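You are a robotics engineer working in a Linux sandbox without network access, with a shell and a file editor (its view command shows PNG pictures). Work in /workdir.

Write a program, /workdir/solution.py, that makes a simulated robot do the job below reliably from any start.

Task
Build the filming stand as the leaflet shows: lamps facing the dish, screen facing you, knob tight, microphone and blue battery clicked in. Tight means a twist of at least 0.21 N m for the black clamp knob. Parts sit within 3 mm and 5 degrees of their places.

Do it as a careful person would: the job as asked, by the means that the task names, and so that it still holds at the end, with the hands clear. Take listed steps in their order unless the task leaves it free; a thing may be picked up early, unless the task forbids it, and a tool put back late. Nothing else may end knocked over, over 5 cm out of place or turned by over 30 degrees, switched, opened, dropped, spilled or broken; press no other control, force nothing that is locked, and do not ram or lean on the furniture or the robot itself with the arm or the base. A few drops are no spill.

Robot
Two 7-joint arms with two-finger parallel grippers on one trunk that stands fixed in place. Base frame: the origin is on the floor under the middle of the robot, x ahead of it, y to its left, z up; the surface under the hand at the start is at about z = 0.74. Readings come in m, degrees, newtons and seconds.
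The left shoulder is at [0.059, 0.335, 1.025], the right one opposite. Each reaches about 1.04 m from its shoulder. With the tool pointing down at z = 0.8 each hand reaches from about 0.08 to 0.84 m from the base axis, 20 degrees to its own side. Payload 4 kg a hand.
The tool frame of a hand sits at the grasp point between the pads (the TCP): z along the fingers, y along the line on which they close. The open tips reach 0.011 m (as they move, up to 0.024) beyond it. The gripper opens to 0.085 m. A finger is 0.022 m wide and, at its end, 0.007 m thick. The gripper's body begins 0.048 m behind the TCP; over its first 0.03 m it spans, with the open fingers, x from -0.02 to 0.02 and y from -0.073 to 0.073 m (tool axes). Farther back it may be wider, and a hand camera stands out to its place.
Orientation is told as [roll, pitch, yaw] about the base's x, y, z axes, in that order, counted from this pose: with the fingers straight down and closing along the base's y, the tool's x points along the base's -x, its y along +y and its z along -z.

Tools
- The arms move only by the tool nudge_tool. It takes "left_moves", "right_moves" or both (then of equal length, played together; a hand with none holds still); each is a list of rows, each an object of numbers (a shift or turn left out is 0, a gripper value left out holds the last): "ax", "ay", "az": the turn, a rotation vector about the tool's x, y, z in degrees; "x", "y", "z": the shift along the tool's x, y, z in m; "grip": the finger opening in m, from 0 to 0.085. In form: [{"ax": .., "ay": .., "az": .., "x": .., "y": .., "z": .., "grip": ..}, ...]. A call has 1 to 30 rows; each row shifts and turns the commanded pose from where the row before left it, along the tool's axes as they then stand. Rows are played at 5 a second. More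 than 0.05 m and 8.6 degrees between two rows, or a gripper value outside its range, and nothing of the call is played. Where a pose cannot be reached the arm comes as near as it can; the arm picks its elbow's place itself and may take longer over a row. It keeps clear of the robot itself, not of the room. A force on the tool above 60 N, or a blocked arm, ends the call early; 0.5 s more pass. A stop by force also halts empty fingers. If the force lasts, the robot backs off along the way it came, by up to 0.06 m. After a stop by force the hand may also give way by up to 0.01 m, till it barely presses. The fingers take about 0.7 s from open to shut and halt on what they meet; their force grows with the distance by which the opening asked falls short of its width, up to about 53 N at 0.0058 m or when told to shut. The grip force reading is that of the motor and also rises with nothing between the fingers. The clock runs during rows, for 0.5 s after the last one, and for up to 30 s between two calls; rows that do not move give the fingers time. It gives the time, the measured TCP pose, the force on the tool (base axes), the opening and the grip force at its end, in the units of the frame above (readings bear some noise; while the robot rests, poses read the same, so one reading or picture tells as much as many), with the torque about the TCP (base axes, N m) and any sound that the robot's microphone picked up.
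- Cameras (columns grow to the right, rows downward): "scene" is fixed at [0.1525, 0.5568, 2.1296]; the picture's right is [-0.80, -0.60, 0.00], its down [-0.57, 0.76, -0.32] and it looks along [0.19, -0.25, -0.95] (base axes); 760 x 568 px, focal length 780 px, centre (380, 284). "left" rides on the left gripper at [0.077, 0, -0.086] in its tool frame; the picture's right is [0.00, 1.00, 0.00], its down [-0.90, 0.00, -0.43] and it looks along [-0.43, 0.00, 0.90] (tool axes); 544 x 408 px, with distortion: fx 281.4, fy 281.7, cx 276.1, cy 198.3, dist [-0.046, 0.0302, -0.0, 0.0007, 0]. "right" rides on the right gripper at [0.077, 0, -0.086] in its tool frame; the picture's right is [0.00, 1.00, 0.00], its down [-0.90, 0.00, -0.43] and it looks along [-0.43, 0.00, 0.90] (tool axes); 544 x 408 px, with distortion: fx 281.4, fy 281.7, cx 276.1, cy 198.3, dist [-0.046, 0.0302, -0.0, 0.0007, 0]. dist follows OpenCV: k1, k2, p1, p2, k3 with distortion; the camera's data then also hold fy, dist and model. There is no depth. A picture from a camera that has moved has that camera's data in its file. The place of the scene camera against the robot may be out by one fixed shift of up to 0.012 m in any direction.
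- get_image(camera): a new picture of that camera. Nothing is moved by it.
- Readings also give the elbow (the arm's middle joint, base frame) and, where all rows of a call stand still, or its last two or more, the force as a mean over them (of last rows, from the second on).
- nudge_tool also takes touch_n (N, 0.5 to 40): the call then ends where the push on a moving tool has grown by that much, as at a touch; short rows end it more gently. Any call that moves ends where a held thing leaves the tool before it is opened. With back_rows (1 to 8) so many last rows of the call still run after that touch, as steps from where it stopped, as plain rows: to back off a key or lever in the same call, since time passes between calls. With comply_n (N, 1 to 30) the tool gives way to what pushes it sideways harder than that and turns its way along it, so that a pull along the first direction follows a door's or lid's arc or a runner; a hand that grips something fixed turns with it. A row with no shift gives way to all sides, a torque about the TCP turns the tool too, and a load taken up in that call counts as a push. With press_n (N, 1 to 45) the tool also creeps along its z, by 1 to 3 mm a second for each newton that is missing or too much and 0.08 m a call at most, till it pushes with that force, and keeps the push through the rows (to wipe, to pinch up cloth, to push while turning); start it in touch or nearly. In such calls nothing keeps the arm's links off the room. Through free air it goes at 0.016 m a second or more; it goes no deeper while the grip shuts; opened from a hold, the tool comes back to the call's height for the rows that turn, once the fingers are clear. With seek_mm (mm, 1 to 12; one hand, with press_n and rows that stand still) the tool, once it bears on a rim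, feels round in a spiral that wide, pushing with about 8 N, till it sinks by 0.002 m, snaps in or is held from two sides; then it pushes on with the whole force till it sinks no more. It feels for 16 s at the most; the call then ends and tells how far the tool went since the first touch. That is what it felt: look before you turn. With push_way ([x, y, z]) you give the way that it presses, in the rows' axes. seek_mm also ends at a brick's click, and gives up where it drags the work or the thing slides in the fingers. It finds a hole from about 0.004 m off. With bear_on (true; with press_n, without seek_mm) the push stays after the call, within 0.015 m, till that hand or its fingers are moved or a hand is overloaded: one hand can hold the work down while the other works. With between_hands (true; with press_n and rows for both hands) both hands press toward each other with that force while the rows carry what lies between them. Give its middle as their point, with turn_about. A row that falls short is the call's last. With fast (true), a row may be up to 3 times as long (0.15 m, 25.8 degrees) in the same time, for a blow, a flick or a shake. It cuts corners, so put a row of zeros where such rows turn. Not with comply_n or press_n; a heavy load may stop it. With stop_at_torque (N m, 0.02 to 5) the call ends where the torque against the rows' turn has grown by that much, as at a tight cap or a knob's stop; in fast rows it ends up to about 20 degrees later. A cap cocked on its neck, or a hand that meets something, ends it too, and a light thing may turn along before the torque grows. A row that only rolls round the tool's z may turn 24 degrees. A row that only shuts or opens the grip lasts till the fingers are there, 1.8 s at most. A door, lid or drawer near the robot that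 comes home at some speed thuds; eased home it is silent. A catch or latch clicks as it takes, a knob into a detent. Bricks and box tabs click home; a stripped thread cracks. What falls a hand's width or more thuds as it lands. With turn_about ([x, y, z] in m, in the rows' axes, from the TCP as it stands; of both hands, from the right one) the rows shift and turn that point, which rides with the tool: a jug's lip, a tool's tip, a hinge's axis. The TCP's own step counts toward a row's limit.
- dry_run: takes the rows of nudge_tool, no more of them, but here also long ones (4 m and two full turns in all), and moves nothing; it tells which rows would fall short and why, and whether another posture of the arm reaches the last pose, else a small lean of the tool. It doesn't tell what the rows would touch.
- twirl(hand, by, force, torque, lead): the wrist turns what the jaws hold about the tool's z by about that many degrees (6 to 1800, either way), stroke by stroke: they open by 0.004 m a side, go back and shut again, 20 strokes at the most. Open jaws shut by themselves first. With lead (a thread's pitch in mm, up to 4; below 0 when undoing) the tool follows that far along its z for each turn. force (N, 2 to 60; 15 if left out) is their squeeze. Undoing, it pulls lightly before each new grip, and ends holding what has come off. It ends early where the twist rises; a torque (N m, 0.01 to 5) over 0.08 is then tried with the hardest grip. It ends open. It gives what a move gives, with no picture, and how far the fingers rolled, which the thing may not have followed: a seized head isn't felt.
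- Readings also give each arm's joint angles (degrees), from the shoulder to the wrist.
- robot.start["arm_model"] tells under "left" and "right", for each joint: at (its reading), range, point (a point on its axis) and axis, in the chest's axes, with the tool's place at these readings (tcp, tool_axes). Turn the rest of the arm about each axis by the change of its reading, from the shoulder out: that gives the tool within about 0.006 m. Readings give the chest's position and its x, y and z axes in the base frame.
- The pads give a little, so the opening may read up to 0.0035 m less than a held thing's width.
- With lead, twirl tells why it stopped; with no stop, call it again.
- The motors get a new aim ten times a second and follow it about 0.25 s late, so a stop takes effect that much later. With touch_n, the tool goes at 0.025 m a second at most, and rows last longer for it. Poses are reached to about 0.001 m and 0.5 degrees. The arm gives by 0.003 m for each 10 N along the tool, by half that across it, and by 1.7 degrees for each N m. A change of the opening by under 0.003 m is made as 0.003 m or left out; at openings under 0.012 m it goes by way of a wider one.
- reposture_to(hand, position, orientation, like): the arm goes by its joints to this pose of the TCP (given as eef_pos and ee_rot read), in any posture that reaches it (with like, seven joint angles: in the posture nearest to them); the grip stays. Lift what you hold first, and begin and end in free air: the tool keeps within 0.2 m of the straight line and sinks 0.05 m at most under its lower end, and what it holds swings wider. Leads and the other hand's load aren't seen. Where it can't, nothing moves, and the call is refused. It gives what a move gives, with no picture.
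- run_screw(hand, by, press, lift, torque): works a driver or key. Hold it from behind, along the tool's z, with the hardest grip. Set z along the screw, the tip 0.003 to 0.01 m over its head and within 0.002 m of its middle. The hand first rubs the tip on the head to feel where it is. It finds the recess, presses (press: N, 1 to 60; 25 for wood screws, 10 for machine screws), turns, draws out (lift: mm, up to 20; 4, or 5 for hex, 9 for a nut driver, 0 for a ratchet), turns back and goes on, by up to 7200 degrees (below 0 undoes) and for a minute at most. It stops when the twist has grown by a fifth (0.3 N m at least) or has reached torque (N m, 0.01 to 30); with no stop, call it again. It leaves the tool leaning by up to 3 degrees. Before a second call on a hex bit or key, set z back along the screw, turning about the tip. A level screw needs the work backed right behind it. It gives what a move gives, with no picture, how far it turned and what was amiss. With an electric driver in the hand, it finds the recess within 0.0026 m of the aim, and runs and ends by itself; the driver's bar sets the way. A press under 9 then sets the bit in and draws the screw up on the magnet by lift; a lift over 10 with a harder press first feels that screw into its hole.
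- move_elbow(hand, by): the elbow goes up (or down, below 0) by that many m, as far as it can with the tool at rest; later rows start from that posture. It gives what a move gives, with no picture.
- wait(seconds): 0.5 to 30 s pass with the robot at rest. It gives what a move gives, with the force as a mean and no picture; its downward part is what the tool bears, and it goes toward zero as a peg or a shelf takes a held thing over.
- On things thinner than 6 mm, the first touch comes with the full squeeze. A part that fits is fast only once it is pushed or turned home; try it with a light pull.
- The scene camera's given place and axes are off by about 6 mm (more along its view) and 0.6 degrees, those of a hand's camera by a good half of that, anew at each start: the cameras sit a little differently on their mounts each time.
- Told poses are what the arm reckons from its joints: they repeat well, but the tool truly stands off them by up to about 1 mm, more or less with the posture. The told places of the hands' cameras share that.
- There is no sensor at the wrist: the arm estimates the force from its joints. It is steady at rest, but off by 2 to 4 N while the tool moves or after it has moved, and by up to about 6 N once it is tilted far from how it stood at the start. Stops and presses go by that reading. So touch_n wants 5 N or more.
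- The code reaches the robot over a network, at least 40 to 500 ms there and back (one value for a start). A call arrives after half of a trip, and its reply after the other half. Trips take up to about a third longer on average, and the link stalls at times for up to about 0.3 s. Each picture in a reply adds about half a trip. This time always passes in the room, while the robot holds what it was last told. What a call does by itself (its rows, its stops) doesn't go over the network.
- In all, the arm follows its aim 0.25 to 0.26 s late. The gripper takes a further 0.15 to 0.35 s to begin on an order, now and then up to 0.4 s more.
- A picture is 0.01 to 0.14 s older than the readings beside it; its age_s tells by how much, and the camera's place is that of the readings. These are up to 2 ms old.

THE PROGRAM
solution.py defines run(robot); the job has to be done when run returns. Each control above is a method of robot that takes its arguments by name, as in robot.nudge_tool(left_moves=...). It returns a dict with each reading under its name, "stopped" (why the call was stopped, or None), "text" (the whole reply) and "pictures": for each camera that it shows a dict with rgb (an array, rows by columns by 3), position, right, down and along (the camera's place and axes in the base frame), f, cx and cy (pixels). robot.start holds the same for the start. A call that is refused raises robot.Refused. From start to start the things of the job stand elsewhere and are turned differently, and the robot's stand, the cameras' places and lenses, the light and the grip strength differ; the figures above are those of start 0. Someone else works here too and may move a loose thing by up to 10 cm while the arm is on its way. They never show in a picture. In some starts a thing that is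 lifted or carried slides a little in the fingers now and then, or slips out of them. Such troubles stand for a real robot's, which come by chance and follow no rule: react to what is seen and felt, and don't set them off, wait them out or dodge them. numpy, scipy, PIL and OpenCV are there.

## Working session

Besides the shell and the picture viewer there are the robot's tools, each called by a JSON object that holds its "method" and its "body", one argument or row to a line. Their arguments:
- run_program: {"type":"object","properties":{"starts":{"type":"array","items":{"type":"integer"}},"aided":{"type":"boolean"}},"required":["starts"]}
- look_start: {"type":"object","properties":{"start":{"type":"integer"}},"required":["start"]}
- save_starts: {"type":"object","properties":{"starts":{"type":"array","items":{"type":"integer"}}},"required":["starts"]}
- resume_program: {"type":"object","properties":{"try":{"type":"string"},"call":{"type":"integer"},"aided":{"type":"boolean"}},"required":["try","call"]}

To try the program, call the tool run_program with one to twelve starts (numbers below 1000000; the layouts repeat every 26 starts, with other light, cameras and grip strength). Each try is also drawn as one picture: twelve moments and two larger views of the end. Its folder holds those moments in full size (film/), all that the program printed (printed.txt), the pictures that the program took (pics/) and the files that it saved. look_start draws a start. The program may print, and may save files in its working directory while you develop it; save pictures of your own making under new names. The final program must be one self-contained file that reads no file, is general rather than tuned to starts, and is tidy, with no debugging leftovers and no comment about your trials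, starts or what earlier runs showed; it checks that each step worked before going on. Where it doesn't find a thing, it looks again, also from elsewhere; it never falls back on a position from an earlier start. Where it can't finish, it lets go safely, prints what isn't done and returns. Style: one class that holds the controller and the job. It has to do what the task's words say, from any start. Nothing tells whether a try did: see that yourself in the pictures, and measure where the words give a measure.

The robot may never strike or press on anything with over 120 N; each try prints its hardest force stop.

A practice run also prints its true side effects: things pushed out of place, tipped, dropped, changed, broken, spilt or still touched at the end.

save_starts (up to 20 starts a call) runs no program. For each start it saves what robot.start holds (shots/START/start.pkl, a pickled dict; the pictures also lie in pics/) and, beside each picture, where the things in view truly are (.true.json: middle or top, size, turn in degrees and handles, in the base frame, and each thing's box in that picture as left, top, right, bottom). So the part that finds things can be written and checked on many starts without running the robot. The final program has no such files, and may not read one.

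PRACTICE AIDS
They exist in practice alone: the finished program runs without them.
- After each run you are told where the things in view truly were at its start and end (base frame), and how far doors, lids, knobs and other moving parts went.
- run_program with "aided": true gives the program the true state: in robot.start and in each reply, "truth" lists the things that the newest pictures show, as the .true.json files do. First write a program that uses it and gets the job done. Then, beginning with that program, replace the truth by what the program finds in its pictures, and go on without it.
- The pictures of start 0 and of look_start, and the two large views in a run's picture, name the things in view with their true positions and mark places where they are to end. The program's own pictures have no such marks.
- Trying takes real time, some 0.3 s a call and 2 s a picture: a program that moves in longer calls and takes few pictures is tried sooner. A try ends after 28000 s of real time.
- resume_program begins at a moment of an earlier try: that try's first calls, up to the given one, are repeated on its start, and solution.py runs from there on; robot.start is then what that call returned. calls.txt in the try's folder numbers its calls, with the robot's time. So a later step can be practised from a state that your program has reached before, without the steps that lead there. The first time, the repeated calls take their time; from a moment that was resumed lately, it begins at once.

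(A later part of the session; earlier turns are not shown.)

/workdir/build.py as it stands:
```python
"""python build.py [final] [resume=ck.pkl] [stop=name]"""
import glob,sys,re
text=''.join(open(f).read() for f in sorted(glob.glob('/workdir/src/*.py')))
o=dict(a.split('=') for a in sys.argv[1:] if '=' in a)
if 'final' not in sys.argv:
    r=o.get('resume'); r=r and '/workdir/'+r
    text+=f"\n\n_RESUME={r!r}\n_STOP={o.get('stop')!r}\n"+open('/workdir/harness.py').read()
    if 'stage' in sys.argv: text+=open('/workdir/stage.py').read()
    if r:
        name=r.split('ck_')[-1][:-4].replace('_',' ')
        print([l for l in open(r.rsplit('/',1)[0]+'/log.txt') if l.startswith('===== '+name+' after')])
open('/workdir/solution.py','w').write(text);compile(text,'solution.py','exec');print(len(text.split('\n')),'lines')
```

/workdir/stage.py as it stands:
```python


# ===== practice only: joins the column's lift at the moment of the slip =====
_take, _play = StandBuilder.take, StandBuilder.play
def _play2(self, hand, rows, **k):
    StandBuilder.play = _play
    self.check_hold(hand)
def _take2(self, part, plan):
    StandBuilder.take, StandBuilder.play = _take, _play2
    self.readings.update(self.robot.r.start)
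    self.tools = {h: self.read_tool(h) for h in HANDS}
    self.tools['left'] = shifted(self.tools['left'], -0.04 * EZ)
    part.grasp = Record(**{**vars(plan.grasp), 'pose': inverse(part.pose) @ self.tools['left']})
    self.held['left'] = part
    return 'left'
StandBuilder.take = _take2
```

```bash
cd /workdir && python build.py final && sed 's/ q=\[[^]]*\]//' runs/056_start220/log.txt | cut -c1-200 | head -110
```

```text
2996 lines
===== column after call 400 t=0 real=1
> plan_transfer column@[647.8 445.9 750.2][-0.  -0.1 89.5]
< plan_transfer cpu=0.6 plan(cost=0.2 left grasp([ -0.    0.  161.7][180.   0. 180.] w=20 c=0.2) second=None)
#401 t=657 wait r n=0 {'seconds': 1} p=[ 411.7 -502.5 1071.4] r=[  0.  -0. -90.] F=[ 0.  -0.6 -1.1] w=85.3 g=0  
#402 t=658 nudge l n=11 {'touch_n': 6} p=[648.1 444.3 953.1] r=[ 0.  0. 91.] F=[-0.9  0.  -1. ] w=7.6 g=43 STOP stopped in row 3 (left hand): the force on the tool changed by as much as was asked; the
#403 t=660 nudge l n=2  p=[647.2 445.1 953. ] r=[ 0.  0. 91.] F=[-0.5 -1.  -0.1] w=29.5 g=0  
!! column: the column has turned in the left hand
> free_hand left
 #404 t=662 nudge l n=4  p=[ 647.5  444.7 1018.1] r=[ 0.  0. 91.] F=[-0.6 -0.6 -0.8] w=29.5 g=0  
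#405 t=664 nudge l n=8 {'fast': True} p=[ 408.9  559.  1069.8] r=[-0. -0. 90.] F=[-0.8 -0.3 -1. ] w=29.5 g=0  
> free_hand right
> find_again column@[649.2 445.8 790.1][-0.1 -0.1 89.5]
 #406 t=666 nudge l n=2  p=[ 409.4  558.5 1069.7] r=[ 0. -0. 90.] F=[-0.4 -1.3 -1.6] w=85.3 g=0  
 #407 t=668 nudge l n=6 {'fast': True} p=[588.7 567.2 969.6] r=[ 12.  35. 135.] F=[-0.7 -2.  -0.3] w=85.3 g=0  
 #409 t=670 nudge l n=4 {'fast': True} p=[528.2 505.2 969.3] r=[-12.  35. 135.] F=[ 0.3 -2.  -0.8] w=85.3 g=0  
 #411 t=672 nudge l n=4 {'fast': True} p=[533.7 469.5 982.9] r=[-25.  20. 120.] F=[-0.5 -1.  -1.7] w=85.3 g=0  
 #413 t=675 nudge l n=5 {'fast': True} p=[ 634.   400.7 1014.3] r=[-12. -10. 135.] F=[ 0.   0.7 -1.8] w=85.3 g=0  
 #414 t=677 move_ l n=0 {'by': 0.3} p=[ 633.7  401.1 1014.3] r=[-12. -10. 135.] F=[-1.4 -0.6 -1.5] w=85.3 g=0  left hand out of reach, approached as far as the arm can: row 1
 ~ 0415_001_see_trays_greytray d=[0.1 0.5 0. ][ 0.  -0.  -0.1] due=7475 e=0.62 c=0.90
 ~ 0415_002_see_trays_beigetray d=[0. 0. 0.][0. 0. 0.] due=0 e=0.00 c=0.00
 > find_in column@[649.2 445.8 790.1][-0.1 -0.1 89.5] [4] [0.45 0.25] [0.85 0.65]
 < find_in cpu=14.2 None
 #416 t=696 nudge l n=8 {'fast': True} p=[481.2 252.2 995.6] r=[-0.  5. 45.] F=[-0.5 -1.2 -0.4] w=85.3 g=0  
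 #418 t=698 nudge l n=6 {'fast': True} p=[654.8 469.8 994.9] r=[ 0.  5. 60.] F=[-0.6 -1.4 -0.7] w=85.3 g=0  
 #420 t=701 nudge l n=9 {'fast': True} p=[559.8  62.9 946.8] r=[ 0.  5. 75.] F=[ 1.1 -0.6 -2.2] w=85.3 g=0  
 #422 t=704 nudge l n=6 {'fast': True} p=[632.7 261.2 995. ] r=[  0.   5. 135.] F=[-1.   0.2 -1. ] w=85.3 g=0  
 #424 t=706 nudge l n=6 {'fast': True} p=[433.8 456.8 995.6] r=[ -0.   5. 135.] F=[-0.3 -0.8 -0.5] w=85.3 g=0  
 #426 t=709 nudge l n=9 {'fast': True} p=[521.8  48.5 945.6] r=[  0.   5. 150.] F=[ 0.  -0.4 -1. ] w=85.3 g=0  
 #428 t=712 nudge l n=7 {'fast': True} p=[426.4 231.7 994.9] r=[   0.    5. -135.] F=[-1.  -2.  -0.3] w=85.3 g=0  
 #430 t=714 nudge l n=6 {'fast': True} p=[641.1 411.7 994.6] r=[   0.    5. -135.] F=[-0.5 -0.4  0.5] w=85.3 g=0  
 #432 t=717 nudge l n=9 {'fast': True} p=[532.4   3.8 944.4] r=[   0.    5. -120.] F=[-1.7 -2.4 -0.4] w=85.3 g=0  
 #434 t=720 nudge l n=6 {'fast': True} p=[646.2 203.2 995.5] r=[  0.   5. -60.] F=[ 0.3 -0.3 -0.2] w=85.3 g=0  
 #435 t=721 move_ l n=0 {'by': 0.3} p=[647.  202.7 996.1] r=[  0.   5. -60.] F=[-0.5 -1.  -0.5] w=85.3 g=0  left hand out of reach, approached as far as the arm can: row 1
 #437 t=724 nudge l n=7 {'fast': True} p=[484.6 431.7 995.4] r=[  0.   5. -60.] F=[-0.4 -0.5 -1.4] w=85.3 g=0  
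 #439 t=729 nudge l n=15 {'fast': True} p=[ 409.7  559.  1069.5] r=[ 0.  0. 90.] F=[-0.3 -1.1 -0.8] w=85.3 g=0  
 #440 t=732 move_ l n=0 {'by': 0.3} p=[ 409.6  558.4 1068.9] r=[ 0.  0. 90.] F=[ 0.4 -1.  -1.1] w=85.3 g=0  left hand out of reach, approached as far as the arm can: row 1
 #441 t=734 nudge r n=7 {'fast': True} p=[ 482.2 -190.6  995.2] r=[  0.   5. -45.] F=[-1.2 -0.8 -1.2] w=85.3 g=0  
 #443 t=736 nudge r n=6 {'fast': True} p=[ 657.3 -409.6  995.1] r=[ -0.   5. -60.] F=[ 0.1  1.1 -0.8] w=85.3 g=0  
 #444 t=738 move_ r n=0 {'by': 0.3} p=[ 657.5 -409.4  994.8] r=[ -0.   5. -60.] F=[ 0.3  1.4 -1. ] w=85.3 g=0  right hand out of reach, approached as far as the arm can: row 1
 #446 t=741 nudge r n=9 {'fast': True} p=[559.2   1.5 945.8] r=[  0.   5. -75.] F=[-0.3  0.3 -2. ] w=85.3 g=0  
 #448 t=743 nudge r n=6 {'fast': True} p=[ 633.5 -199.6  993.2] r=[  -0.    5. -135.] F=[-0.9  1.1  0.5] w=85.3 g=0  
 #450 t=746 nudge r n=6 {'fast': True} p=[ 435.3 -396.6  995.6] r=[   0.    5. -135.] F=[-0.1  1.1 -1.3] w=85.3 g=0  
 #452 t=748 nudge r n=9 {'fast': True} p=[520.9  15.6 945. ] r=[  -0.    5. -150.] F=[-0.2  0.2  0.1] w=85.3 g=0  
 #454 t=751 nudge r n=7 {'fast': True} p=[ 427.7 -170.5  994.9] r=[  0.   5. 135.] F=[-0.6  0.1 -1.1] w=85.3 g=0  
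 #456 t=753 nudge r n=6 {'fast': True} p=[ 641.9 -350.8  995.4] r=[  0.   5. 135.] F=[ 0.2  0.4 -0.4] w=85.3 g=0  
 #458 t=756 nudge r n=9 {'fast': True} p=[534.5  61.9 946. ] r=[  0.   5. 120.] F=[ 0.4  1.8 -0.2] w=85.3 g=0  
 #460 t=759 nudge r n=6 {'fast': True} p=[ 646.6 -142.4  995.1] r=[ 0.  5. 60.] F=[ 0.8  0.3 -0.6] w=85.3 g=0  
 #461 t=761 move_ r n=0 {'by': 0.3} p=[ 647.6 -142.   995.6] r=[ 0.  5. 60.] F=[0.2 0.3 0.1] w=85.3 g=0  right hand out of reach, approached as far as the arm can: row 1
 #463 t=763 nudge r n=7 {'fast': True} p=[ 485.7 -371.3  995.2] r=[-0.  5. 60.] F=[-0.6  2.1  0. ] w=85.3 g=0  
 > find_parts (column@None) [22]
  > find_in column@None [22] [ 0.33 -0.64] [0.86 0.67] <function is_certain at 0x7f05
  < find_in cpu=21.1 None
  > find_in column@None [22] [ 0.33 -0.64] [0.86 0.67] <function is_plausible at 0x7f
  < find_in cpu=32.7 found([339.3 529.8 753.2][-90.3 -81.1   0.4] due=643 e=0.44 c=0.82 lead=0.10)
  > look_closer column@[339.3 529.8 753.2][-90.3 -81.1   0.4]
   #465 t=798 nudge r n=15 {'fast': True} p=[ 410.8 -500.8 1069.6] r=[ -0.   0. -90.] F=[ 0.2  0.6 -0.2] w=85.3 g=0  
   #466 t=801 move_ r n=0 {'by': 0.3} p=[ 410.9 -500.7 1069.8] r=[ -0.   0. -90.] F=[-0.6 -0.1  0.1] w=85.3 g=0  right hand out of reach, approached as far as the arm can: row 1
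   #467 t=803 nudge l n=7 {'fast': True} p=[312.9 740.9 879.3] r=[ 12.  35. 120.] F=[ 1.7 -1.8  1.1] w=85.3 g=0  
   #469 t=805 nudge l n=5 {'fast': True} p=[232.7 678.6 878.7] r=[-12.  35. 135.] F=[ 0.7 -1.9  0. ] w=85.3 g=0  
   #471 t=809 nudge l n=6 {'fast': True} p=[334.6 561.5 915.3] r=[-12. -25. 120.] F=[-0.3  0.1 -0.6] w=85.3 g=0  
 < find_parts cpu=55.3 None
 #473 t=813 nudge l n=8 {'fast': True} p=[522.4 230.  995.6] r=[-0.  5. 75.] F=[-1.2 -0.8 -1.2] w=85.3 g=0  
 #475 t=815 nudge l n=7 {'fast': True} p=[596.6 501.3 995. ] r=[ 0.  5. 75.] F=[ 0.5 -0.5 -0.6] w=85.3 g=0  
 #477 t=818 nudge l n=9 {'fast': True} p=[549.   65.1 946.2] r=[ 0.  5. 90.] F=[-0.1 -0.4  0. ] w=85.3 g=0  
 #479 t=821 nudge l n=7 {'fast': True} p=[657.9 299.9 994.9] r=[ -0.   5. 165.] F=[-0.8  0.2 -1.8] w=85.3 g=0  
 #481 t=823 nudge l n=7 {'fast': True} p=[409.6 446.2 989.7] r=[ 12.   5. 165.] F=[-0.8 -1.6 -1.3] w=85.3 g=0  
 #483 t=826 nudge l n=9 {'fast': True} p=[516.8  32.1 946.7] r=[   0.    5. -180.] F=[ 0.7 -1.7 -0.4] w=85.3 g=0  
 #485 t=829 nudge l n=6 {'fast': True} p=[479.9 191.8 995.5] r=[  -0.    5. -120.] F=[-0.6 -1.7 -1. ] w=85.3 g=0  
 #487 t=831 nudge l n=6 {'fast': True} p=[598.4 444.6 995. ] r=[  -0.    5. -120.] F=[-0.7  0.1 -1.9] w=85.3 g=0  
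 #489 t=834 nudge l n=9 {'fast': True} p=[551.   -0.1 945.2] r=[  0.   5. -90.] F=[ 0.3 -0.8 -0.9] w=85.3 g=0  
 #491 t=836 nudge l n=6 {'fast': True} p=[654.1 214.5 989.7] r=[ 12.   5. -45.] F=[ 0.7 -0.6 -0.6] w=85.3 g=0  
 #492 t=838 move_ l n=0 {'by': 0.3} p=[654.1 214.4 989.6] r=[ 12.   5. -45.] F=[-0.4 -0.2  0.1] w=85.3 g=0  left hand out of reach, approached as far as the arm can: row 1
 #494 t=840 nudge l n=6 {'fast': True} p=[454.3 396.4 995.7] r=[ -0.   5. -30.] F=[ 0.  -0.7 -1.1] w=85.3 g=0  
 #496 t=846 nudge l n=17 {'fast': True} p=[ 410.5  559.3 1069.2] r=[ 0.  0. 90.] F=[-1.  -0.2 -0.3] w=85.3 g=0  
 #497 t=849 move_ l n=0 {'by': 0.3} p=[ 410.1  558.9 1068.9] r=[-0.  0. 90.] F=[ 0.5 -1.3 -1. ] w=85.3 g=0  left hand out of reach, approached as far as the arm can: row 1
 #498 t=851 nudge r n=8 {'fast': True} p=[ 523.1 -169.   995.4] r=[  0.   5. -75.] F=[-1.1  2.2  0.1] w=85.3 g=0  
 #499 t=853 move_ r n=0 {'by': 0.3} p=[ 523.1 -169.2  995.6] r=[  0.   5. -75.] F=[-0.4  1.6 -0.1] w=85.3 g=0  right hand out of reach, approached as far as the arm can: row 1
 #501 t=856 nudge r n=7 {'fast': True} p=[ 596.7 -441.4  994.5] r=[ -0.   5. -75.] F=[ 0.4  0.9 -0.4] w=85.3 g=0  
 #503 t=859 nudge r n=9 {'fast': True} p=[550.9   0.5 943.8] r=[ -0.   5. -90.] F=[0.1 0.1 0.1] w=85.3 g=0  
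 #505 t=861 nudge r n=7 {'fast': True} p=[ 658.6 -239.4  995.4] r=[   0.    5. -165.] F=[ 1.   0.4 -1.1] w=85.3 g=0  
 #507 t=864 nudge r n=6 {'fast': True} p=[ 425.6 -386.4  989. ] r=[ -12.    5. -150.] F=[0.1 0.6 0.1] w=85.3 g=0  
 #509 t=868 nudge r n=9 {'fast': True} p=[518.6  31.7 944.4] r=[  0.   5. 180.] F=[-0.6  2.2 -1. ] w=85.3 g=0  
 #511 t=871 nudge r n=6 {'fast': True} p=[ 480.5 -128.6  994.4] r=[ -0.   5. 120.] F=[-1.2 -0.5 -0.9] w=85.3 g=0  
 #513 t=873 nudge r n=7 {'fast': True} p=[ 598.4 -384.5  995.1] r=[  0.   5. 120.] F=[-0.3 -0.5 -0.4] w=85.3 g=0  
 #515 t=876 nudge r n=9 {'fast': True} p=[541.3  64.7 943.9] r=[  0.   5. 105.] F=[ 0.2  1.2 -2. ] w=85.3 g=0  
 #517 t=879 nudge r n=7 {'fast': True} p=[ 639.8 -230.3  991.6] r=[  0. -10.  30.] F=[-1.3 -0.1 -2. ] w=85.3 g=0  
 #519 t=881 nudge r n=6 {'fast': True} p=[ 454.  -336.1  994.9] r=[-0.  5. 30.] F=[ 0.  -0.1 -1.1] w=85.3 g=0  
 > find_parts (column@None) [22]
  > find_in column@None [22] [ 0.33 -0.64] [0.86 0.67] <function is_certain at 0x7f05
  < find_in cpu=17.5 None
  > find_in column@None [22] [ 0.33 -0.64] [0.86 0.67] <function is_plausible at 0x7f
  < find_in cpu=28.3 found([336.9 530.1 750. ][ 96.8 -90.  173.2] due=890 e=0.49 c=0.88 lead=0.07)
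  > look_closer column@[336.9 530.1 750. ][ 96.8 -90.  173.2]
   #521 t=916 nudge r n=17 {'fast': True} p=[ 410.8 -501.5 1069.8] r=[  0.   0. -90.] F=[ 0.1  1.5 -2. ] w=85.3 g=0  
   #522 t=919 move_ r n=0 {'by': 0.3} p=[ 411.2 -501.2 1070. ] r=[ -0.   0. -90.] F=[ 1.   0.3 -0.9] w=85.3 g=0  right hand out of reach, approached as far as the arm can: row 1
   #523 t=921 nudge l n=6 {'fast': True} p=[306.1 736.3 879.2] r=[ -0.  35. 105.] F=[ 0.9 -1.5 -0.7] w=85.3 g=0  
   #525 t=927 nudge l n=21 {'fast': True} p=[271.3 655.8 908.7] r=[-25. -10.  60.] F=[-1.  -1.8 -0.6] w=85.3 g=0  
   #527 t=933 nudge l n=23 {'fast': True} p=[369.7 606.2 919. ] r=[ 12. -10.  75.] F=[-2.6 -0.4 -1.1] w=85.3 g=0  
 < find_parts cpu=47.3 None
!! column: the column is nowhere to be seen
> free_hand left
#529 t=936 nudge l n=5 {'fast': True} p=[ 409.9  559.2 1070.3] r=[-0.  0. 90.] F=[-0.2 -0.2 -0.8] w=85.3 g=0  
> free_hand right
> find_base_again
 #530 t=938 nudge l n=9 {'fast': True} p=[581.4 135.8 982.4] r=[ 12.  20. 105.] F=[ 0.1 -1.7  0.3] w=85.3 g=0  
 #532 t=940 nudge l n=3 {'fast': True} p=[581.4 134.8 983.6] r=[ 12.  20. 105.] F=[ 1.2 -2.8 -1. ] w=85.3 g=0  
 #534 t=942 nudge l n=4 {'fast': True} p=[605.1  57.9 999.4] r=[12.  5. 90.] F=[ 0.  -0.7  0.7] w=85.3 g=0  
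 ~ 0535_003_find_base_again_base d=[ 0.4 -0.2 -0. ][0.  0.  0.1] due=3623 e=0.51 c=0.87
 ~ 0535_004_find_base_again_base d=[-0.1 -0.  -0.4][ 0.1  0.1 -0. ] due=3574 e=0.52 c=0.87
 ~ 0535_005_find_base_again_base d=[-0.1 -0.  -0. ][ 0.   0.  -0.1] due=3633 e=0.51 c=0.87
```

```bash
cd /workdir && a=$(grep -n "def view_of" solution.py | cut -d: -f1); b=$(grep -n "def look_closer" solution.py | cut -d: -f1); sed -n "${a},${b}p" solution.py; sed -n 1035,1172p solution.py
```

```text
    def view_of(self, hand, picture):
        told = camera_pose(picture)
        self.told_mounts[hand].append(inverse(self.read_tool(hand)) @ told)
        mount = np.median(self.told_mounts[hand], 0)
        self.set_tool(hand, told @ inverse(pose(Rotation.from_matrix(mount[:3, :3]).as_matrix(), mount[:3, 3])))
        fingers = placed(joined([finger_boxes(self.opening(hand)), link_boxes(self.opening(hand))]), self.tools[hand])
        blinds = joined([fingers, self.arm_boxes(OTHER[hand])])
        return make_view(picture, hand, self.tools[hand], blinds, self.corrections[hand])

    def look(self, hand):
        return self.view_of(hand, self.robot.get_image(camera=hand)['pictures'][hand])

    def look_at(self, hand, target, distance, sights=(-EZ,), yaw=None):
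        """A list with a view of a point, taken roughly along one of the sights; empty if none can be had."""
        if self.opening(hand) < OPEN - 0.005:
            self.grip(hand, OPEN)
        arm, body, obstacles = self.arms[hand], hand_boxes(OPEN), self.obstacles(hand)
        tools = np.concatenate([viewpoints(target, distance * more) for more in (1, 1.25)])
        like = self.tools[hand][:3, :3] if yaw is None else tool_rotation(yaw, -10)
        ways = tools[:, :3, :3] @ SIGHT
        costs = (0.7 * strain(arm, tools) + (np.min([angle_between(ways, sight) for sight in sights], 0) / 14) ** 2
                 + (angle_of(like.T @ tools[:, :3, :3]) / (70 if yaw is None else 20)) ** 2
                 + 2 * (np.arange(len(tools)) >= len(STANCES)))
        costs[reach_across(arm, tools) > 59] = np.inf
        if yaw is None:
            costs += 8 * boxes_hide(obstacles, target - distance * ways, target - 0.03 * ways, -2 * MM)
        order = cheapest(costs, 500)
        order = order[box_gaps(body, tools[order], obstacles) > 0.021]
        for tool in best_distinct(ANY_TOOL, tools[order], -costs[order], 0.04, 12):
            route = self.route(hand, [tool])
            if route and (not self.held or plan_route(arm, route.joints, tool, self.rest_pose(hand), body, obstacles)):
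                self.follow(hand, route)
                if not self.held:  # else the arm keeps the posture for which its way back is known
                    self.raise_elbow(hand)
                return [self.look(hand)]
        return []

    def look_round(self, target, distance, count=3, slant=28):
        """Views of a point from several sides, by the hand on its side."""
        hand = 'left' if target[1] > 0.02 else 'right'
        self.rest(OTHER[hand])
        yaws = CHANCE.uniform(-20, 20) + (np.arange(count) - (count - 1) / 2) * 270 / count
        ways = turn(EZ, yaws) @ turn(EY, -slant) @ -EZ
        return [view for way in ways for view in self.look_at(hand, target, distance, [way])]

    def survey(self, offset=0):
        """Views of both trays, of the table round them and of the base."""
        views = []
        for hand, tray in zip(HANDS, (self.furniture['grey tray'], self.furniture['beige tray'])):
            self.rest(OTHER[hand])
            for k in range(4):
                yaw = SIDE[hand] * (25 + 85 * k + offset)
                for side in (-1, 1) if k < 2 else (1, -1):
                    target = tray.pose[:3, 3] + 0.02 * EX + side * 0.14 * turn(EZ, yaw) @ EX
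                    views += self.look_at(hand, target, 0.35, yaw=yaw)
                if k < 3:
                    views += self.look_at(hand, self.built['base'].pose[:3, 3], 0.3, yaw=yaw + 20 * SIDE[hand])
        return views

    def work_area(self):
        """Two corners of the part of the table where the kit may lie."""
        trays = np.array([self.furniture[name].pose[:2, 3] for name in TRAYS])
        return np.array([self.edge, trays[:, 1].min() - 0.36]), trays.max(0) + (0.33, 0.33)

    def find_furniture(self):
        """Finds the trays, the base and the leaflet from high above, and returns the views."""
        views = [self.view_of(hand, self.robot.start['pictures'][hand]) for hand in HANDS]
        for yaw, pitch, out in ((25, 0, 0.2), (15, -25, 0.22), (70, -10, 0.3), (25, 10, 0.4)):
            for hand in HANDS:
                wrist = pose(tool_rotation(SIDE[hand] * yaw, pitch), (0.45, 0.05 + SIDE[hand] * out, 1.42))
                self.travel(hand, wrist @ at(z=310))
                views.append(self.look(hand))
            if len(views) < 6:
                continue
            for name in ('beige tray', 'grey tray', 'base', 'leaflet'):
                if name not in self.furniture and (name != 'leaflet' or len(self.furniture) == 3):
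                    middle = np.mean([thing.pose[:2, 3] for thing in self.things()] or [0], 0)
                    t = (search_leaflet(views, middle + (0.26, 0)) if name == 'leaflet'
                         else search_board(SHAPES[name], views, self.known(), (0.3, -0.7), (0.95, 0.8)))
                    if t is not None:
                        self.furniture[name] = Record(kind=name, shape=SHAPES[name], pose=t, doubtful=False, grasp=None)
            if len(self.furniture) == 4:
                self.built['base'] = self.furniture['base']
                self.middle = np.mean([self.furniture[name].pose[1, 3] for name in TRAYS])
                return views
        raise RuntimeError('the trays, the base and the leaflet were not all found')

    def find_everything(self):
        """Surveys the table, calibrates the cameras on the trays and the base, and finds the parts."""
        views = self.find_furniture()
        tall = [placed(SHAPES[kind].hull, self.furniture[tray].pose @ place) for kind, tray, place in HOLDERS]
        self.unseen = joined([box_set([as_box(block(900, 2000, 0, 865, 700))]), *tall])
        views += self.survey()
        calibrate(views, [self.furniture[name] for name in ('base', *TRAYS)], self.corrections, self.known()[3:])
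        leaflet, middle = self.furniture['leaflet'], self.built['base'].pose[:3, 3]
        again = search_leaflet(views, leaflet.pose[:2, 3])
        leaflet.pose = leaflet.pose if again is None else again
        self.edge = table_edge(views, (0.2, middle[1] - 0.45), (middle[0], middle[1] + 0.45))
        for kind, tray, place in HOLDERS:
            shape, t = SHAPES[kind], self.furniture[tray].pose @ place
            guesses = scattered(shape, np.array([t, t @ at(yaw=180)]), 100, 0.002, SLIDING)
            near = best_views(views, apply(t, shape.middle), 8)
            found = best_of(shape, fits_from(shape, guesses, near, self.known(), MM, ON_TABLE, IN_HOLDER))
            there = is_plausible(found) and pose_distances(shape, found.pose[None], t)[0] < 2.1 * shape.radius
            self.add_part(kind, found.pose if there else None)
        for kind in SEARCH_ORDER:
            while sum(part.kind == kind for part in self.parts) < sum(step.kind == kind for step in STEPS):
                self.add_part(kind, None)
        self.find_parts([part for part in self.parts if part.pose is None], views)

    def find_parts(self, parts, views):
        """Searches the whole table for parts, those that show beyond doubt first, and looks closer at the others."""
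        results = {}
        for part in parts:
            part.pose = None
        for good_enough in (is_certain, is_plausible):
            for k, part in sorted(enumerate(parts), key=lambda item: SEARCH_ORDER.index(item[1].kind)):
                if part.pose is None:
                    results[k] = self.find_in(part, views, *self.work_area(), good_enough)
        self.unseen = box_set([])
        for k, found in results.items():
            if found and not is_settled(found):
                self.look_closer(parts[k])

    def sifted(self, views, part):
        """The views in which to seek a part: steel has no colour of its own, so known edges must not count for it."""
        steel = part.shape.paint == 'steel'
        return [unexplained(view, self.known(part), self.edge) if steel else view for view in views]

    def find_in(self, part, views, low, high, good_enough=is_plausible):
        """Searches the views for a part between two corners of the table, and notes what comes of it."""
        heights = TABLE + 0.007, TABLE + 0.007 + min(1.7 * part.shape.radius, 0.09)
        views, effort = self.sifted(views, part), 1 if good_enough is is_certain else 2
        found = search(part.shape, views, self.known(part), [*low, heights[0]], [*high, heights[1]], effort)
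        found = found if found and good_enough(found) else None
        part.pose, part.doubtful = found and found.pose, not found
        return found

    def look_closer(self, part):
def judged(shape, t, views, others=()):
    """The evidence for a pose, and the shares of its edges and of its colours that the views bear out."""
    due, found = edge_match(shape, t, views, others)
    shown = matching = 0
    for view in views:
        eye = view.camera[:3, 3]
        points = apply(t, shape.skin)
        areas = np.sum(unit(eye - points) * (shape.skin_normals @ t[:3, :3].T), 1)
        row, column, seen = lookups(view, *apply(inverse(view.camera), points).T)
        index = np.nonzero(seen & (areas > 0))[0]
        index = index[::len(index) // 250 + 1]
        index = index[~hidden(view, points[index], others) & ~boxes_hide(placed(shape.solids, t), eye, points[index])]
        shown += areas[index].sum()
        matching += areas[index] @ PAINT_TABLES[shape.skin_paints[index], view.tones[row[index], column[index]]]
    edges, colours = found / (due + 20), matching / (shown + 1)
    return Record(pose=t, due=due, edges=edges, colours=colours, evidence=(found - 0.25 * due) * colours)


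def is_plausible(found):
    return found.due > 60 and found.edges > 0.36 and found.colours > 0.45


def is_certain(found):
    return found.due > 300 and found.edges > 0.54 and found.colours > 0.6


def is_settled(found):
    return is_certain(found) and found.lead > 0.25


def fits_from(shape, guesses, views, known, size, freedom=ANYHOW, belief=FREE, count=3):
    """The judged poses that the search and the fit reach from the guesses."""
    poses = narrowed(shape, guesses, views, size, freedom, count)
    return [judged(shape, fitted(shape, t, views, known, belief), views, known) for t in poses]


def best_of(shape, results):
    """The result with the most evidence; its `lead` tells how far ahead of other poses it is."""
    best = max(results, key=lambda found: found.evidence)
    rivals = [found.evidence for found in results
              if pose_distances(shape, found.pose[None], best.pose)[0] > 0.5 * shape.radius]
    best.lead = 1 - max(rivals + [0]) / max(best.evidence, 1)
    return best


def levelled(shape, t):
    """The rotation nearest to that of t in which a shape lies flat."""
    r = (t @ shape.symmetries)[:, :3, :3]
    k, axis = np.unravel_index(np.argmax(np.abs(r[:, 2]) - 1e-4 * np.arange(len(r))[:, None]), (len(r), 3))
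    return swing(r[k, :, axis] * np.sign(r[k, 2, axis]), EZ) @ t[:3, :3]


def lean_of(shape, t):
    return angle_of(levelled(shape, t).T @ t[:3, :3])


def dropped(shape, t, known):
    """The pose straight above or below t at which the shape touches the table or a board."""
    corners = apply(t, shape.corners)
    return shifted(t, (floor_heights(known, corners) - corners[:, 2]).max() * EZ)


def turned_over(shape, t, turns):
    """Those poses that differ from t, when the shape is turned about its middle in each of the given ways."""
    poses = t @ pose(turns, shape.middle - turns @ shape.middle)
    poses = poses[pose_distances(shape, poses, t) > 0.5 * shape.radius]
    return best_distinct(shape, poses, np.zeros(len(poses)), 0.1 * shape.radius, len(poses))


def laid_flat(shape, found, views, known):
    """A result with the shape flat on its floor, if the views go nearly as well with that; else the result as it is."""
    r, middle = levelled(shape, found.pose), apply(found.pose, shape.middle)
    flat = pose(r, middle - r @ shape.middle)
    rise = floor_heights(known, middle[None])[0] - apply(flat, shape.corners)[:, 2].min()
    if lean_of(shape, found.pose) > 8 or abs(rise) > 0.005:
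        return found
    level = judged(shape, fitted(shape, shifted(flat, rise * EZ), views, known, STANDING), views, known)
    return Record(**{**vars(found), **vars(level)}) if level.evidence > 0.88 * found.evidence - 3 else found


def fit_at(shape, spot, views, known):
    """The best pose round a spot: lying flat, leaning, or one of these another way round."""
    floors = np.unique(floor_heights(known, spot + 0.7 * shape.radius * FACES[:, 2]))
    guesses = np.concatenate([shifted(lying_poses(shape, 10), [*spot[:2], floor]) for floor in floors])
    if spot[2] > floors.max() + shape.radius:
        guesses = np.concatenate([guesses, shifted(guesses, (spot[2] - floors.max() - 0.5 * shape.radius) * EZ)])
    size, results = 0.2 * shape.radius, []
    for spread, freedom in (([0, 0, 0.3, 1, 1, 0], ON_TABLE), ([1.6, 1.6, 0.3, 0.7, 0.7, 0.5], ANYHOW)):
        starts = scattered(shape, guesses, 1200 // len(guesses) + 9, size, np.diag(spread))
        results += fits_from(shape, starts, views, known, size, freedom)
    best = best_of(shape, results)
    if best.edges > 0.3 or best.edges > 0.18 and best.colours > 0.45:
        others = turned_over(shape, best.pose, QUARTER_TURNS)
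        starts = scattered(shape, others, 1400 // len(others), size, np.diag([0.2, 0.2, 0.2, 1, 1, 1]))
        results += fits_from(shape, starts, views, known, 0.6 * size)
        for other in turned_over(shape, best_of(shape, results).pose, turn(np.eye(3), 180)):
            results += [judged(shape, fitted(shape, t, views, known, slide=3), views, known)
                        for t in (other, dropped(shape, other, known))]
        poses, evidence = np.array([found.pose for found in results]), np.array([found.evidence for found in results])
        for t in best_distinct(shape, poses, evidence, 0.5 * shape.radius, 2):
            starts = scattered(shape, t[None], 500, 0.2 * size, ANYHOW)
            results += fits_from(shape, starts, views, known, 0.2 * size, count=1)
    for found in results:
        resting = -0.012 < found.pose[2, 3] - dropped(shape, found.pose, known)[2, 3] < 0.003
        found.evidence *= 1 if resting else 0.85
    best = best_of(shape, [found for found in results if not is_buried(shape, found.pose, known)] or results)
    return laid_flat(shape, best, views, known)


def is_buried(shape, t, known):
    """Whether a pose would have the shape sunk in the table or in something else, or something else sunk in it."""
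    points = apply(t, shape.skin[::len(shape.skin) // 400 + 1])
    sunk, swallowed = points[:, 2] < TABLE - 3 * MM, 0
    for other, where in known:
        body = placed(other.hull if len(other.drums) else other.solids, where)
        sunk |= boxes_hold(body, points, 2.5 * MM if other.floor else MM)
        swallowed += boxes_hold(placed(shape.solids, t), apply(where, other.skin), 2.5 * MM).sum() * other.step ** 2
        if other is shape and pose_distances(shape, where[None], t)[0] < 0.4 * shape.radius:
            return True
    return max(sunk.mean(), swallowed / len(shape.skin) / shape.step ** 2) > 0.05


def search(shape, views, known, low, high, effort):
    """The likeliest pose of a loose part between two corners, or None."""
    results = []
    for spot in itertools.chain(*[itertools.islice(spots(shape, views, known, low, high), most)
                                  for spots, most in ((colour_spots, 3 * effort), (swept_spots, 6 * effort))]):
        near = best_views(views, spot, 8)
        if len(near) > 1:
            found = fit_at(shape, spot, near, known)
            borne = apply(found.pose, shape.middle)[0] > low[0] - 0.006
            if borne and is_plausible(found) and not is_buried(shape, found.pose, known):
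                results.append(found)
                if is_certain(found):
                    break
    return max(results, key=lambda found: found.edges * found.colours * min(found.due, 400), default=None)
```

```bash
cd /workdir && cat tmp/refind.py; cat tmp/ck.py; sed -n 977,1034p solution.py; sed -n 926,936p solution.py; ls runs/056_start220/ov | grep "^v" | head -30 | tr '\n' ' '; grep -h "STAGED" runs/05[01]*/log.txt runs/04[78]*/log.txt | grep -i "column\|stalk" | cut -c1-140 | head -40
```

```text
"""re-run the part search on a run's survey views: python tmp/refind.py run..."""
from dev import *
import re
for r in sys.argv[1:]:
    t0=time.time();st=state(r,'base');log=open(rundir(r)+'/log.txt').read();n=int(re.findall(r'#(\d+)',log.split('> find_in')[0])[-1])+1
    V=views(r,0,n,st.corrections);b=StandBuilder.__new__(StandBuilder);vars(b).update(vars(st));closer=[];b.look_closer=lambda p:closer.append(p.kind)
    parts=[p for p in b.parts[len(HOLDERS):]];old=[(p.kind,p.pose) for p in parts];res={}
    fi=b.find_in
    def find_in(p,*a): res[id(p)]=f=fi(p,*a);return f
    b.find_in=find_in;b.find_parts(parts,V);out=[]
    for p in parts:
        f=res[id(p)];d=min([pose_distances(p.shape,t[None],p.pose)[0] for k,t in old if k==p.kind and t is not None and p.pose is not None]+[9])
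        if p.pose is None: out.append(p.kind+' MISSING')
        elif d>0.004 or not is_certain(f): out.append(f'{p.kind} d={d*1000:.0f} {np.round(apply(p.pose,p.shape.middle)*1000)} e={f.edges:.2f} c={f.colours:.2f}')
    print(r,f'{time.time()-t0:.0f}s',out,'closer:',closer,flush=True)
import re,glob,sys
import numpy as np
for d in sorted(sum([glob.glob(f'/workdir/runs/{p}_*') for p in sys.argv[1:]],[])):
    try: L=open(d+'/log.txt').read().split('\n')
    except: continue
    for i,l in enumerate(L):
        m=re.search(r'> press_in (\w+) (blue battery|microphone) \[([^]]*)\]',l)
        if m:
            T=np.array(m.group(3).split(),float);out=[]
            for k in L[i+1:i+14]:
                if '< press_in' in k: break
                p=re.search(r' p=\[([^]]*)\].*F=\[([^]]*)\]',k)
                if not p: continue
                P=np.array(p.group(1).split(),float)-T;F=np.array(p.group(2).split(),float)
                tag='T' if 'touch_n' in k else 'S' if 'seek' in k else ''
                out.append(f"{tag}{P[2]:.1f}"+(f"({np.hypot(*P[:2]):.1f})" if tag=='S' else '')+f"/{F[2]:.0f}"+('*' if 'click' in k or 'snap' in k else ''))
            print(d[14:],m.group(2)[:3],m.group(1)[0],' '.join(out))
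def floor_heights(known, points):
    """The height of the table, or of the board that lies on it, under each point."""
    heights = np.full(len(points), TABLE)
    for shape, t in known:
        if shape.floor:
            heights[(np.abs(apply(inverse(t), points)[:, :2]) < shape.hull.halves[0, :2]).all(1)] = TABLE + shape.floor
    return heights


def lying_poses(shape, yaw_step):
    """The different ways in which a shape lies flat at height 0, with its middle over the origin."""
    poses = []
    for face, yaw in itertools.product(FACES, range(0, 360, yaw_step)):
        r = turn(EZ, yaw) @ face
        t = pose(r, -((shape.corners - shape.middle) @ face[2]).min() * EZ - r @ shape.middle)
        if not poses or pose_distances(shape, np.array(poses), t).min() > 0.14 * shape.radius:
            poses.append(t)
    return np.array(poses)


def unexplained(view, known, edge):
    """A copy of a view without those edges that the known things and the table's edge account for."""
    rim = grid_between((edge - 0.004, -1, TABLE), (edge + 0.004, 1, TABLE), (0.004, 0.004, 1)).reshape(-1, 3)
    lines, covered = [(rim[in_picture(view, *project(view, rim))], EY)], np.zeros(view.distances.shape, np.uint8)
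    for shape, t in known:
        index = visible_edges(view, shape, t)[0]
        lines.append((apply(t, shape.points[index]), shape.tangents[index] @ t[:3, :3].T))
    for points, tangents in lines:
        pixels, along = edge_frames(view, points, tangents)[:2]
        column, row = pixels.round().astype(int).T
        covered[(direction_bins(along) + [[-1], [0], [1]]) % 8, row, column] = 1
    free = np.stack([cv2.dilate(cover, np.ones((7, 7), np.uint8)) for cover in covered]) == 0
    return Record(**{**vars(view), 'free': free, 'distances': edge_distances(free & (view.distances == 0))})


def swept_spots(shape, views, known, low, high):
    """Places where the shape fits best when it is tried, patch by patch, all over whatever has its paint."""
    step, lying = np.clip(0.22 * shape.radius, 0.006, 0.012), lying_poses(shape, 20)
    points = grid_between(low, high, (step, step, 1)).reshape(-1, 3)
    points[:, 2] = floor_heights(known, points)
    parts = [item for item in known if not item[0].floor]
    probes = points + np.linspace(0.01, np.ptp(shape.corners, axis=0).max() - 0.005, 3)[:, None, None] * EZ
    points = points[colour_votes(views, (paint_map(view, shape.paint, parts) for view in views), probes).max(0) > 0.3]
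    patches, spots = (points[:, :2] // 0.08) @ (1, 100), np.zeros((0, 4))
    for here in (points[patches == number] for number in np.unique(patches)):
        poses, near = shifted(lying, here[:, None]).reshape(-1, 4, 4), best_views(views, here.mean(0), 6)
        for keep, blur in ((12, 0.45 * step), (6, 0.3 * step), (3, 0.18 * step)):
            edges, colours = pose_scores(shape, poses, near, blur)
            scores, tried = edges + 0.5 * np.minimum(colours, 0.4), poses
            best = best_distinct(shape, poses, scores, 0.3 * shape.radius, keep)
            poses = scattered(shape, best, 300 // keep, blur, ON_TABLE)
        spots = np.vstack([spots, np.c_[apply(tried, shape.middle[None])[:, 0], scores]])
    while spots[:, 3].max(initial=0) > 0.15:
        spot = spots[np.argmax(spots[:, 3]), :3]
        spots = spots[np.linalg.norm(spots[:, :2] - spot[:2], axis=1) > 0.8 * shape.radius]
        yield np.r_[spot[:2], floor_heights(known, spot[None]) + 0.015]


def best_views(views, point, most):
    """Those views that show a point best."""
    def worth(view):
        probes = point + 0.012 * np.vstack([np.eye(3), -np.eye(3)])
        shown = lookups(view, *apply(inverse(view.camera), probes).T)[2]
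        return shown.mean() ** 2 / np.linalg.norm(view.camera[:3, 3] - point)

    worths = np.array([worth(view) for view in views])
    return [views[k] for k in np.argsort(-worths)[:most] if worths[k] > 0]


v0408_left.pkl v0410_left.pkl v0412_left.pkl v0415_left.pkl v0417_left.pkl v0419_left.pkl v0421_left.pkl v0423_left.pkl v0425_left.pkl v0427_left.pkl v0429_left.pkl v0431_left.pkl v0433_left.pkl v0436_left.pkl v0438_left.pkl v0442_right.pkl v0445_right.pkl v0447_right.pkl v0449_right.pkl v0451_right.pkl v0453_right.pkl v0455_right.pkl v0457_right.pkl v0459_right.pkl v0462_right.pkl v0464_right.pkl v0468_left.pkl v0470_left.pkl v0472_left.pkl v0474_left.pkl STAGED left stalk [416.4 -69.9 756.5][  -0.    89.9 -120. ] off 2.0 calls 254 264 cpu 3
STAGED right stalk [431.1 -70.  755.7][ -63.4  -89.8 -176.4] off 1.8 calls 299 308 cpu 3
STAGED column [480.1 425.4 750.5][  0.   -0.2 -95. ] off 1.1 calls 576 585 cpu 9
STAGED left stalk [632.3 359.3 750.4][  -0.1   -0.2 -118.7] off 172.1 calls 205 214 cpu 5
STAGED left stalk [ 511.9 -177.2  757.3][ 90.   89.9 -90. ] off 0.4 calls 212 222 cpu 3
STAGED right stalk [ 538.1 -289.9  756.8][-26.6 -89.8  -3.5] off 2.0 calls 260 270 cpu 3
STAGED column [ 517.1 -101.   757.4][-90.  -89.9 120.1] off 2.9 calls 517 531 cpu 5
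STAGED left stalk [602.8 310.2 749.9][   0.     0.1 -119.3] off 183.0 calls 260 270 cpu 11
STAGED left stalk [666.1 348.4 750. ][  0.2   0.1 -64.8] off 1.0 calls 232 248 cpu 14
STAGED right stalk [631.7 291.  750. ][-0.2  0.  55. ] off 2.2 calls 281 297 cpu 15
STAGED column [575.1 325.4 750.4][  0.1  -0.1 -95. ] off 1.7 calls 492 508 cpu 11
STAGED left stalk [413.2 278.9 749.7][ -0.3   0.  -89.5] off 3.0 calls 166 175 cpu 8
STAGED right stalk [ 390.6 -198.2  757.2][-90.1 -89.8 -30.3] off 2.5 calls 212 230 cpu 4
STAGED column [413.8 367.2 759.2][144.8 -89.9 125. ] off 1.3 calls 418 436 cpu 20
STAGED left stalk [446.4 409.7 750. ][ -0.3  -0.2 -60.5] off 0.7 calls 213 222 cpu 6
STAGED right stalk [506.7 379.9 750.3][ 0.2  0.  59.7] off 1.0 calls 257 320 cpu 14
STAGED left stalk [583.7 430.9 749.9][  0.1   0.  -91.2] off 108.2 calls 227 242 cpu 17
STAGED column [585.2 403.  750.4][  0.    0.  119.7] off 4.9 calls 541 556 cpu 19
STAGED left stalk [532.7 370.7 749.3][  0.    0.1 -59.6] off 1.0 calls 192 201 cpu 2
STAGED right stalk [502.5 220.7 750.2][ -0.1  -0.3 -90.8] off 0.9 calls 234 243 cpu 8
STAGED column [503.6 251.  750.1][   0.     0.2 -151.5] off None calls 442 563 cpu 117
STAGED left stalk [ 545.  -277.2  759.5][ 71.6  89.7 -18.7] off 3.2 calls 239 249 cpu 2
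STAGED right stalk [ 544.8 -277.3  757. ][-116.6  -89.8 -153.2] off 2.2 calls 286 295 cpu 2
STAGED column [627.8 348.5 750.4][  -0.1    0.  -122.9] off 2.8 calls 518 533 cpu 19
STAGED left stalk [388.4 402.8 750.2][  0.    0.  -93.7] off 0.9 calls 233 249 cpu 13
STAGED left stalk [532.9 361.  749.9][  0.1  -0.2 -29.2] off 2.0 calls 205 215 cpu 6
STAGED column [504.  388.7 750. ][-0.2  0.1 59.1] off 5.5 calls 434 449 cpu 15
STAGED left stalk [ 495.5 -210.2  759. ][-90.   89.8  59.7] off 3.9 calls 191 201 cpu 3
STAGED right stalk [ 465.3 -165.6  757.2][-90.  -89.9 119.7] off 0.6 calls 239 249 cpu 3
STAGED column [573.3 450.5 750.4][  0.    0.1 119.5] off 1.4 calls 451 467 cpu 21
STAGED left stalk [ 514.4 -248.3  758.3][  0.   89.9 -89.8] off 12.1 calls 233 250 cpu 4
STAGED right stalk [625.9 286.6 840.4][179.9   0.   13. ] off 2.6 calls 300 309 cpu 5
STAGED left stalk [572.7 299.5 750.3][ -0.2   0.2 -58.7] off 1.4 calls 330 346 cpu 10
STAGED right stalk [ 558.4 -159.1  757.2][ -90.    89.9 -119.9] off 4.1 calls 392 401 cpu 3
STAGED column [459.4 -76.4 759.5][ 33.7  89.6 -26.5] off 6.0 calls 688 704 cpu 5
STAGED left stalk [543.1 249.7 750.3][  0.   -0.1 -90. ] off 1.7 calls 206 222 cpu 8
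STAGED right stalk [633.1 340.5 749.8][   0.2    0.  -120.2] off 1.2 calls 255 264 cpu 7
STAGED column [573.3 400.5 752.1][   0.1    0.2 -120.4] off 4.5 calls 484 500 cpu 12
STAGED right stalk [633.3 419.7 750.1][  0.2  -0.2 -59.2] off 1.1 calls 224 233 cpu 7
STAGED left stalk [ 411.4 -417.6  757.4][ 180.    89.9 -150. ] off 0.8 calls 223 232 cpu 3
```

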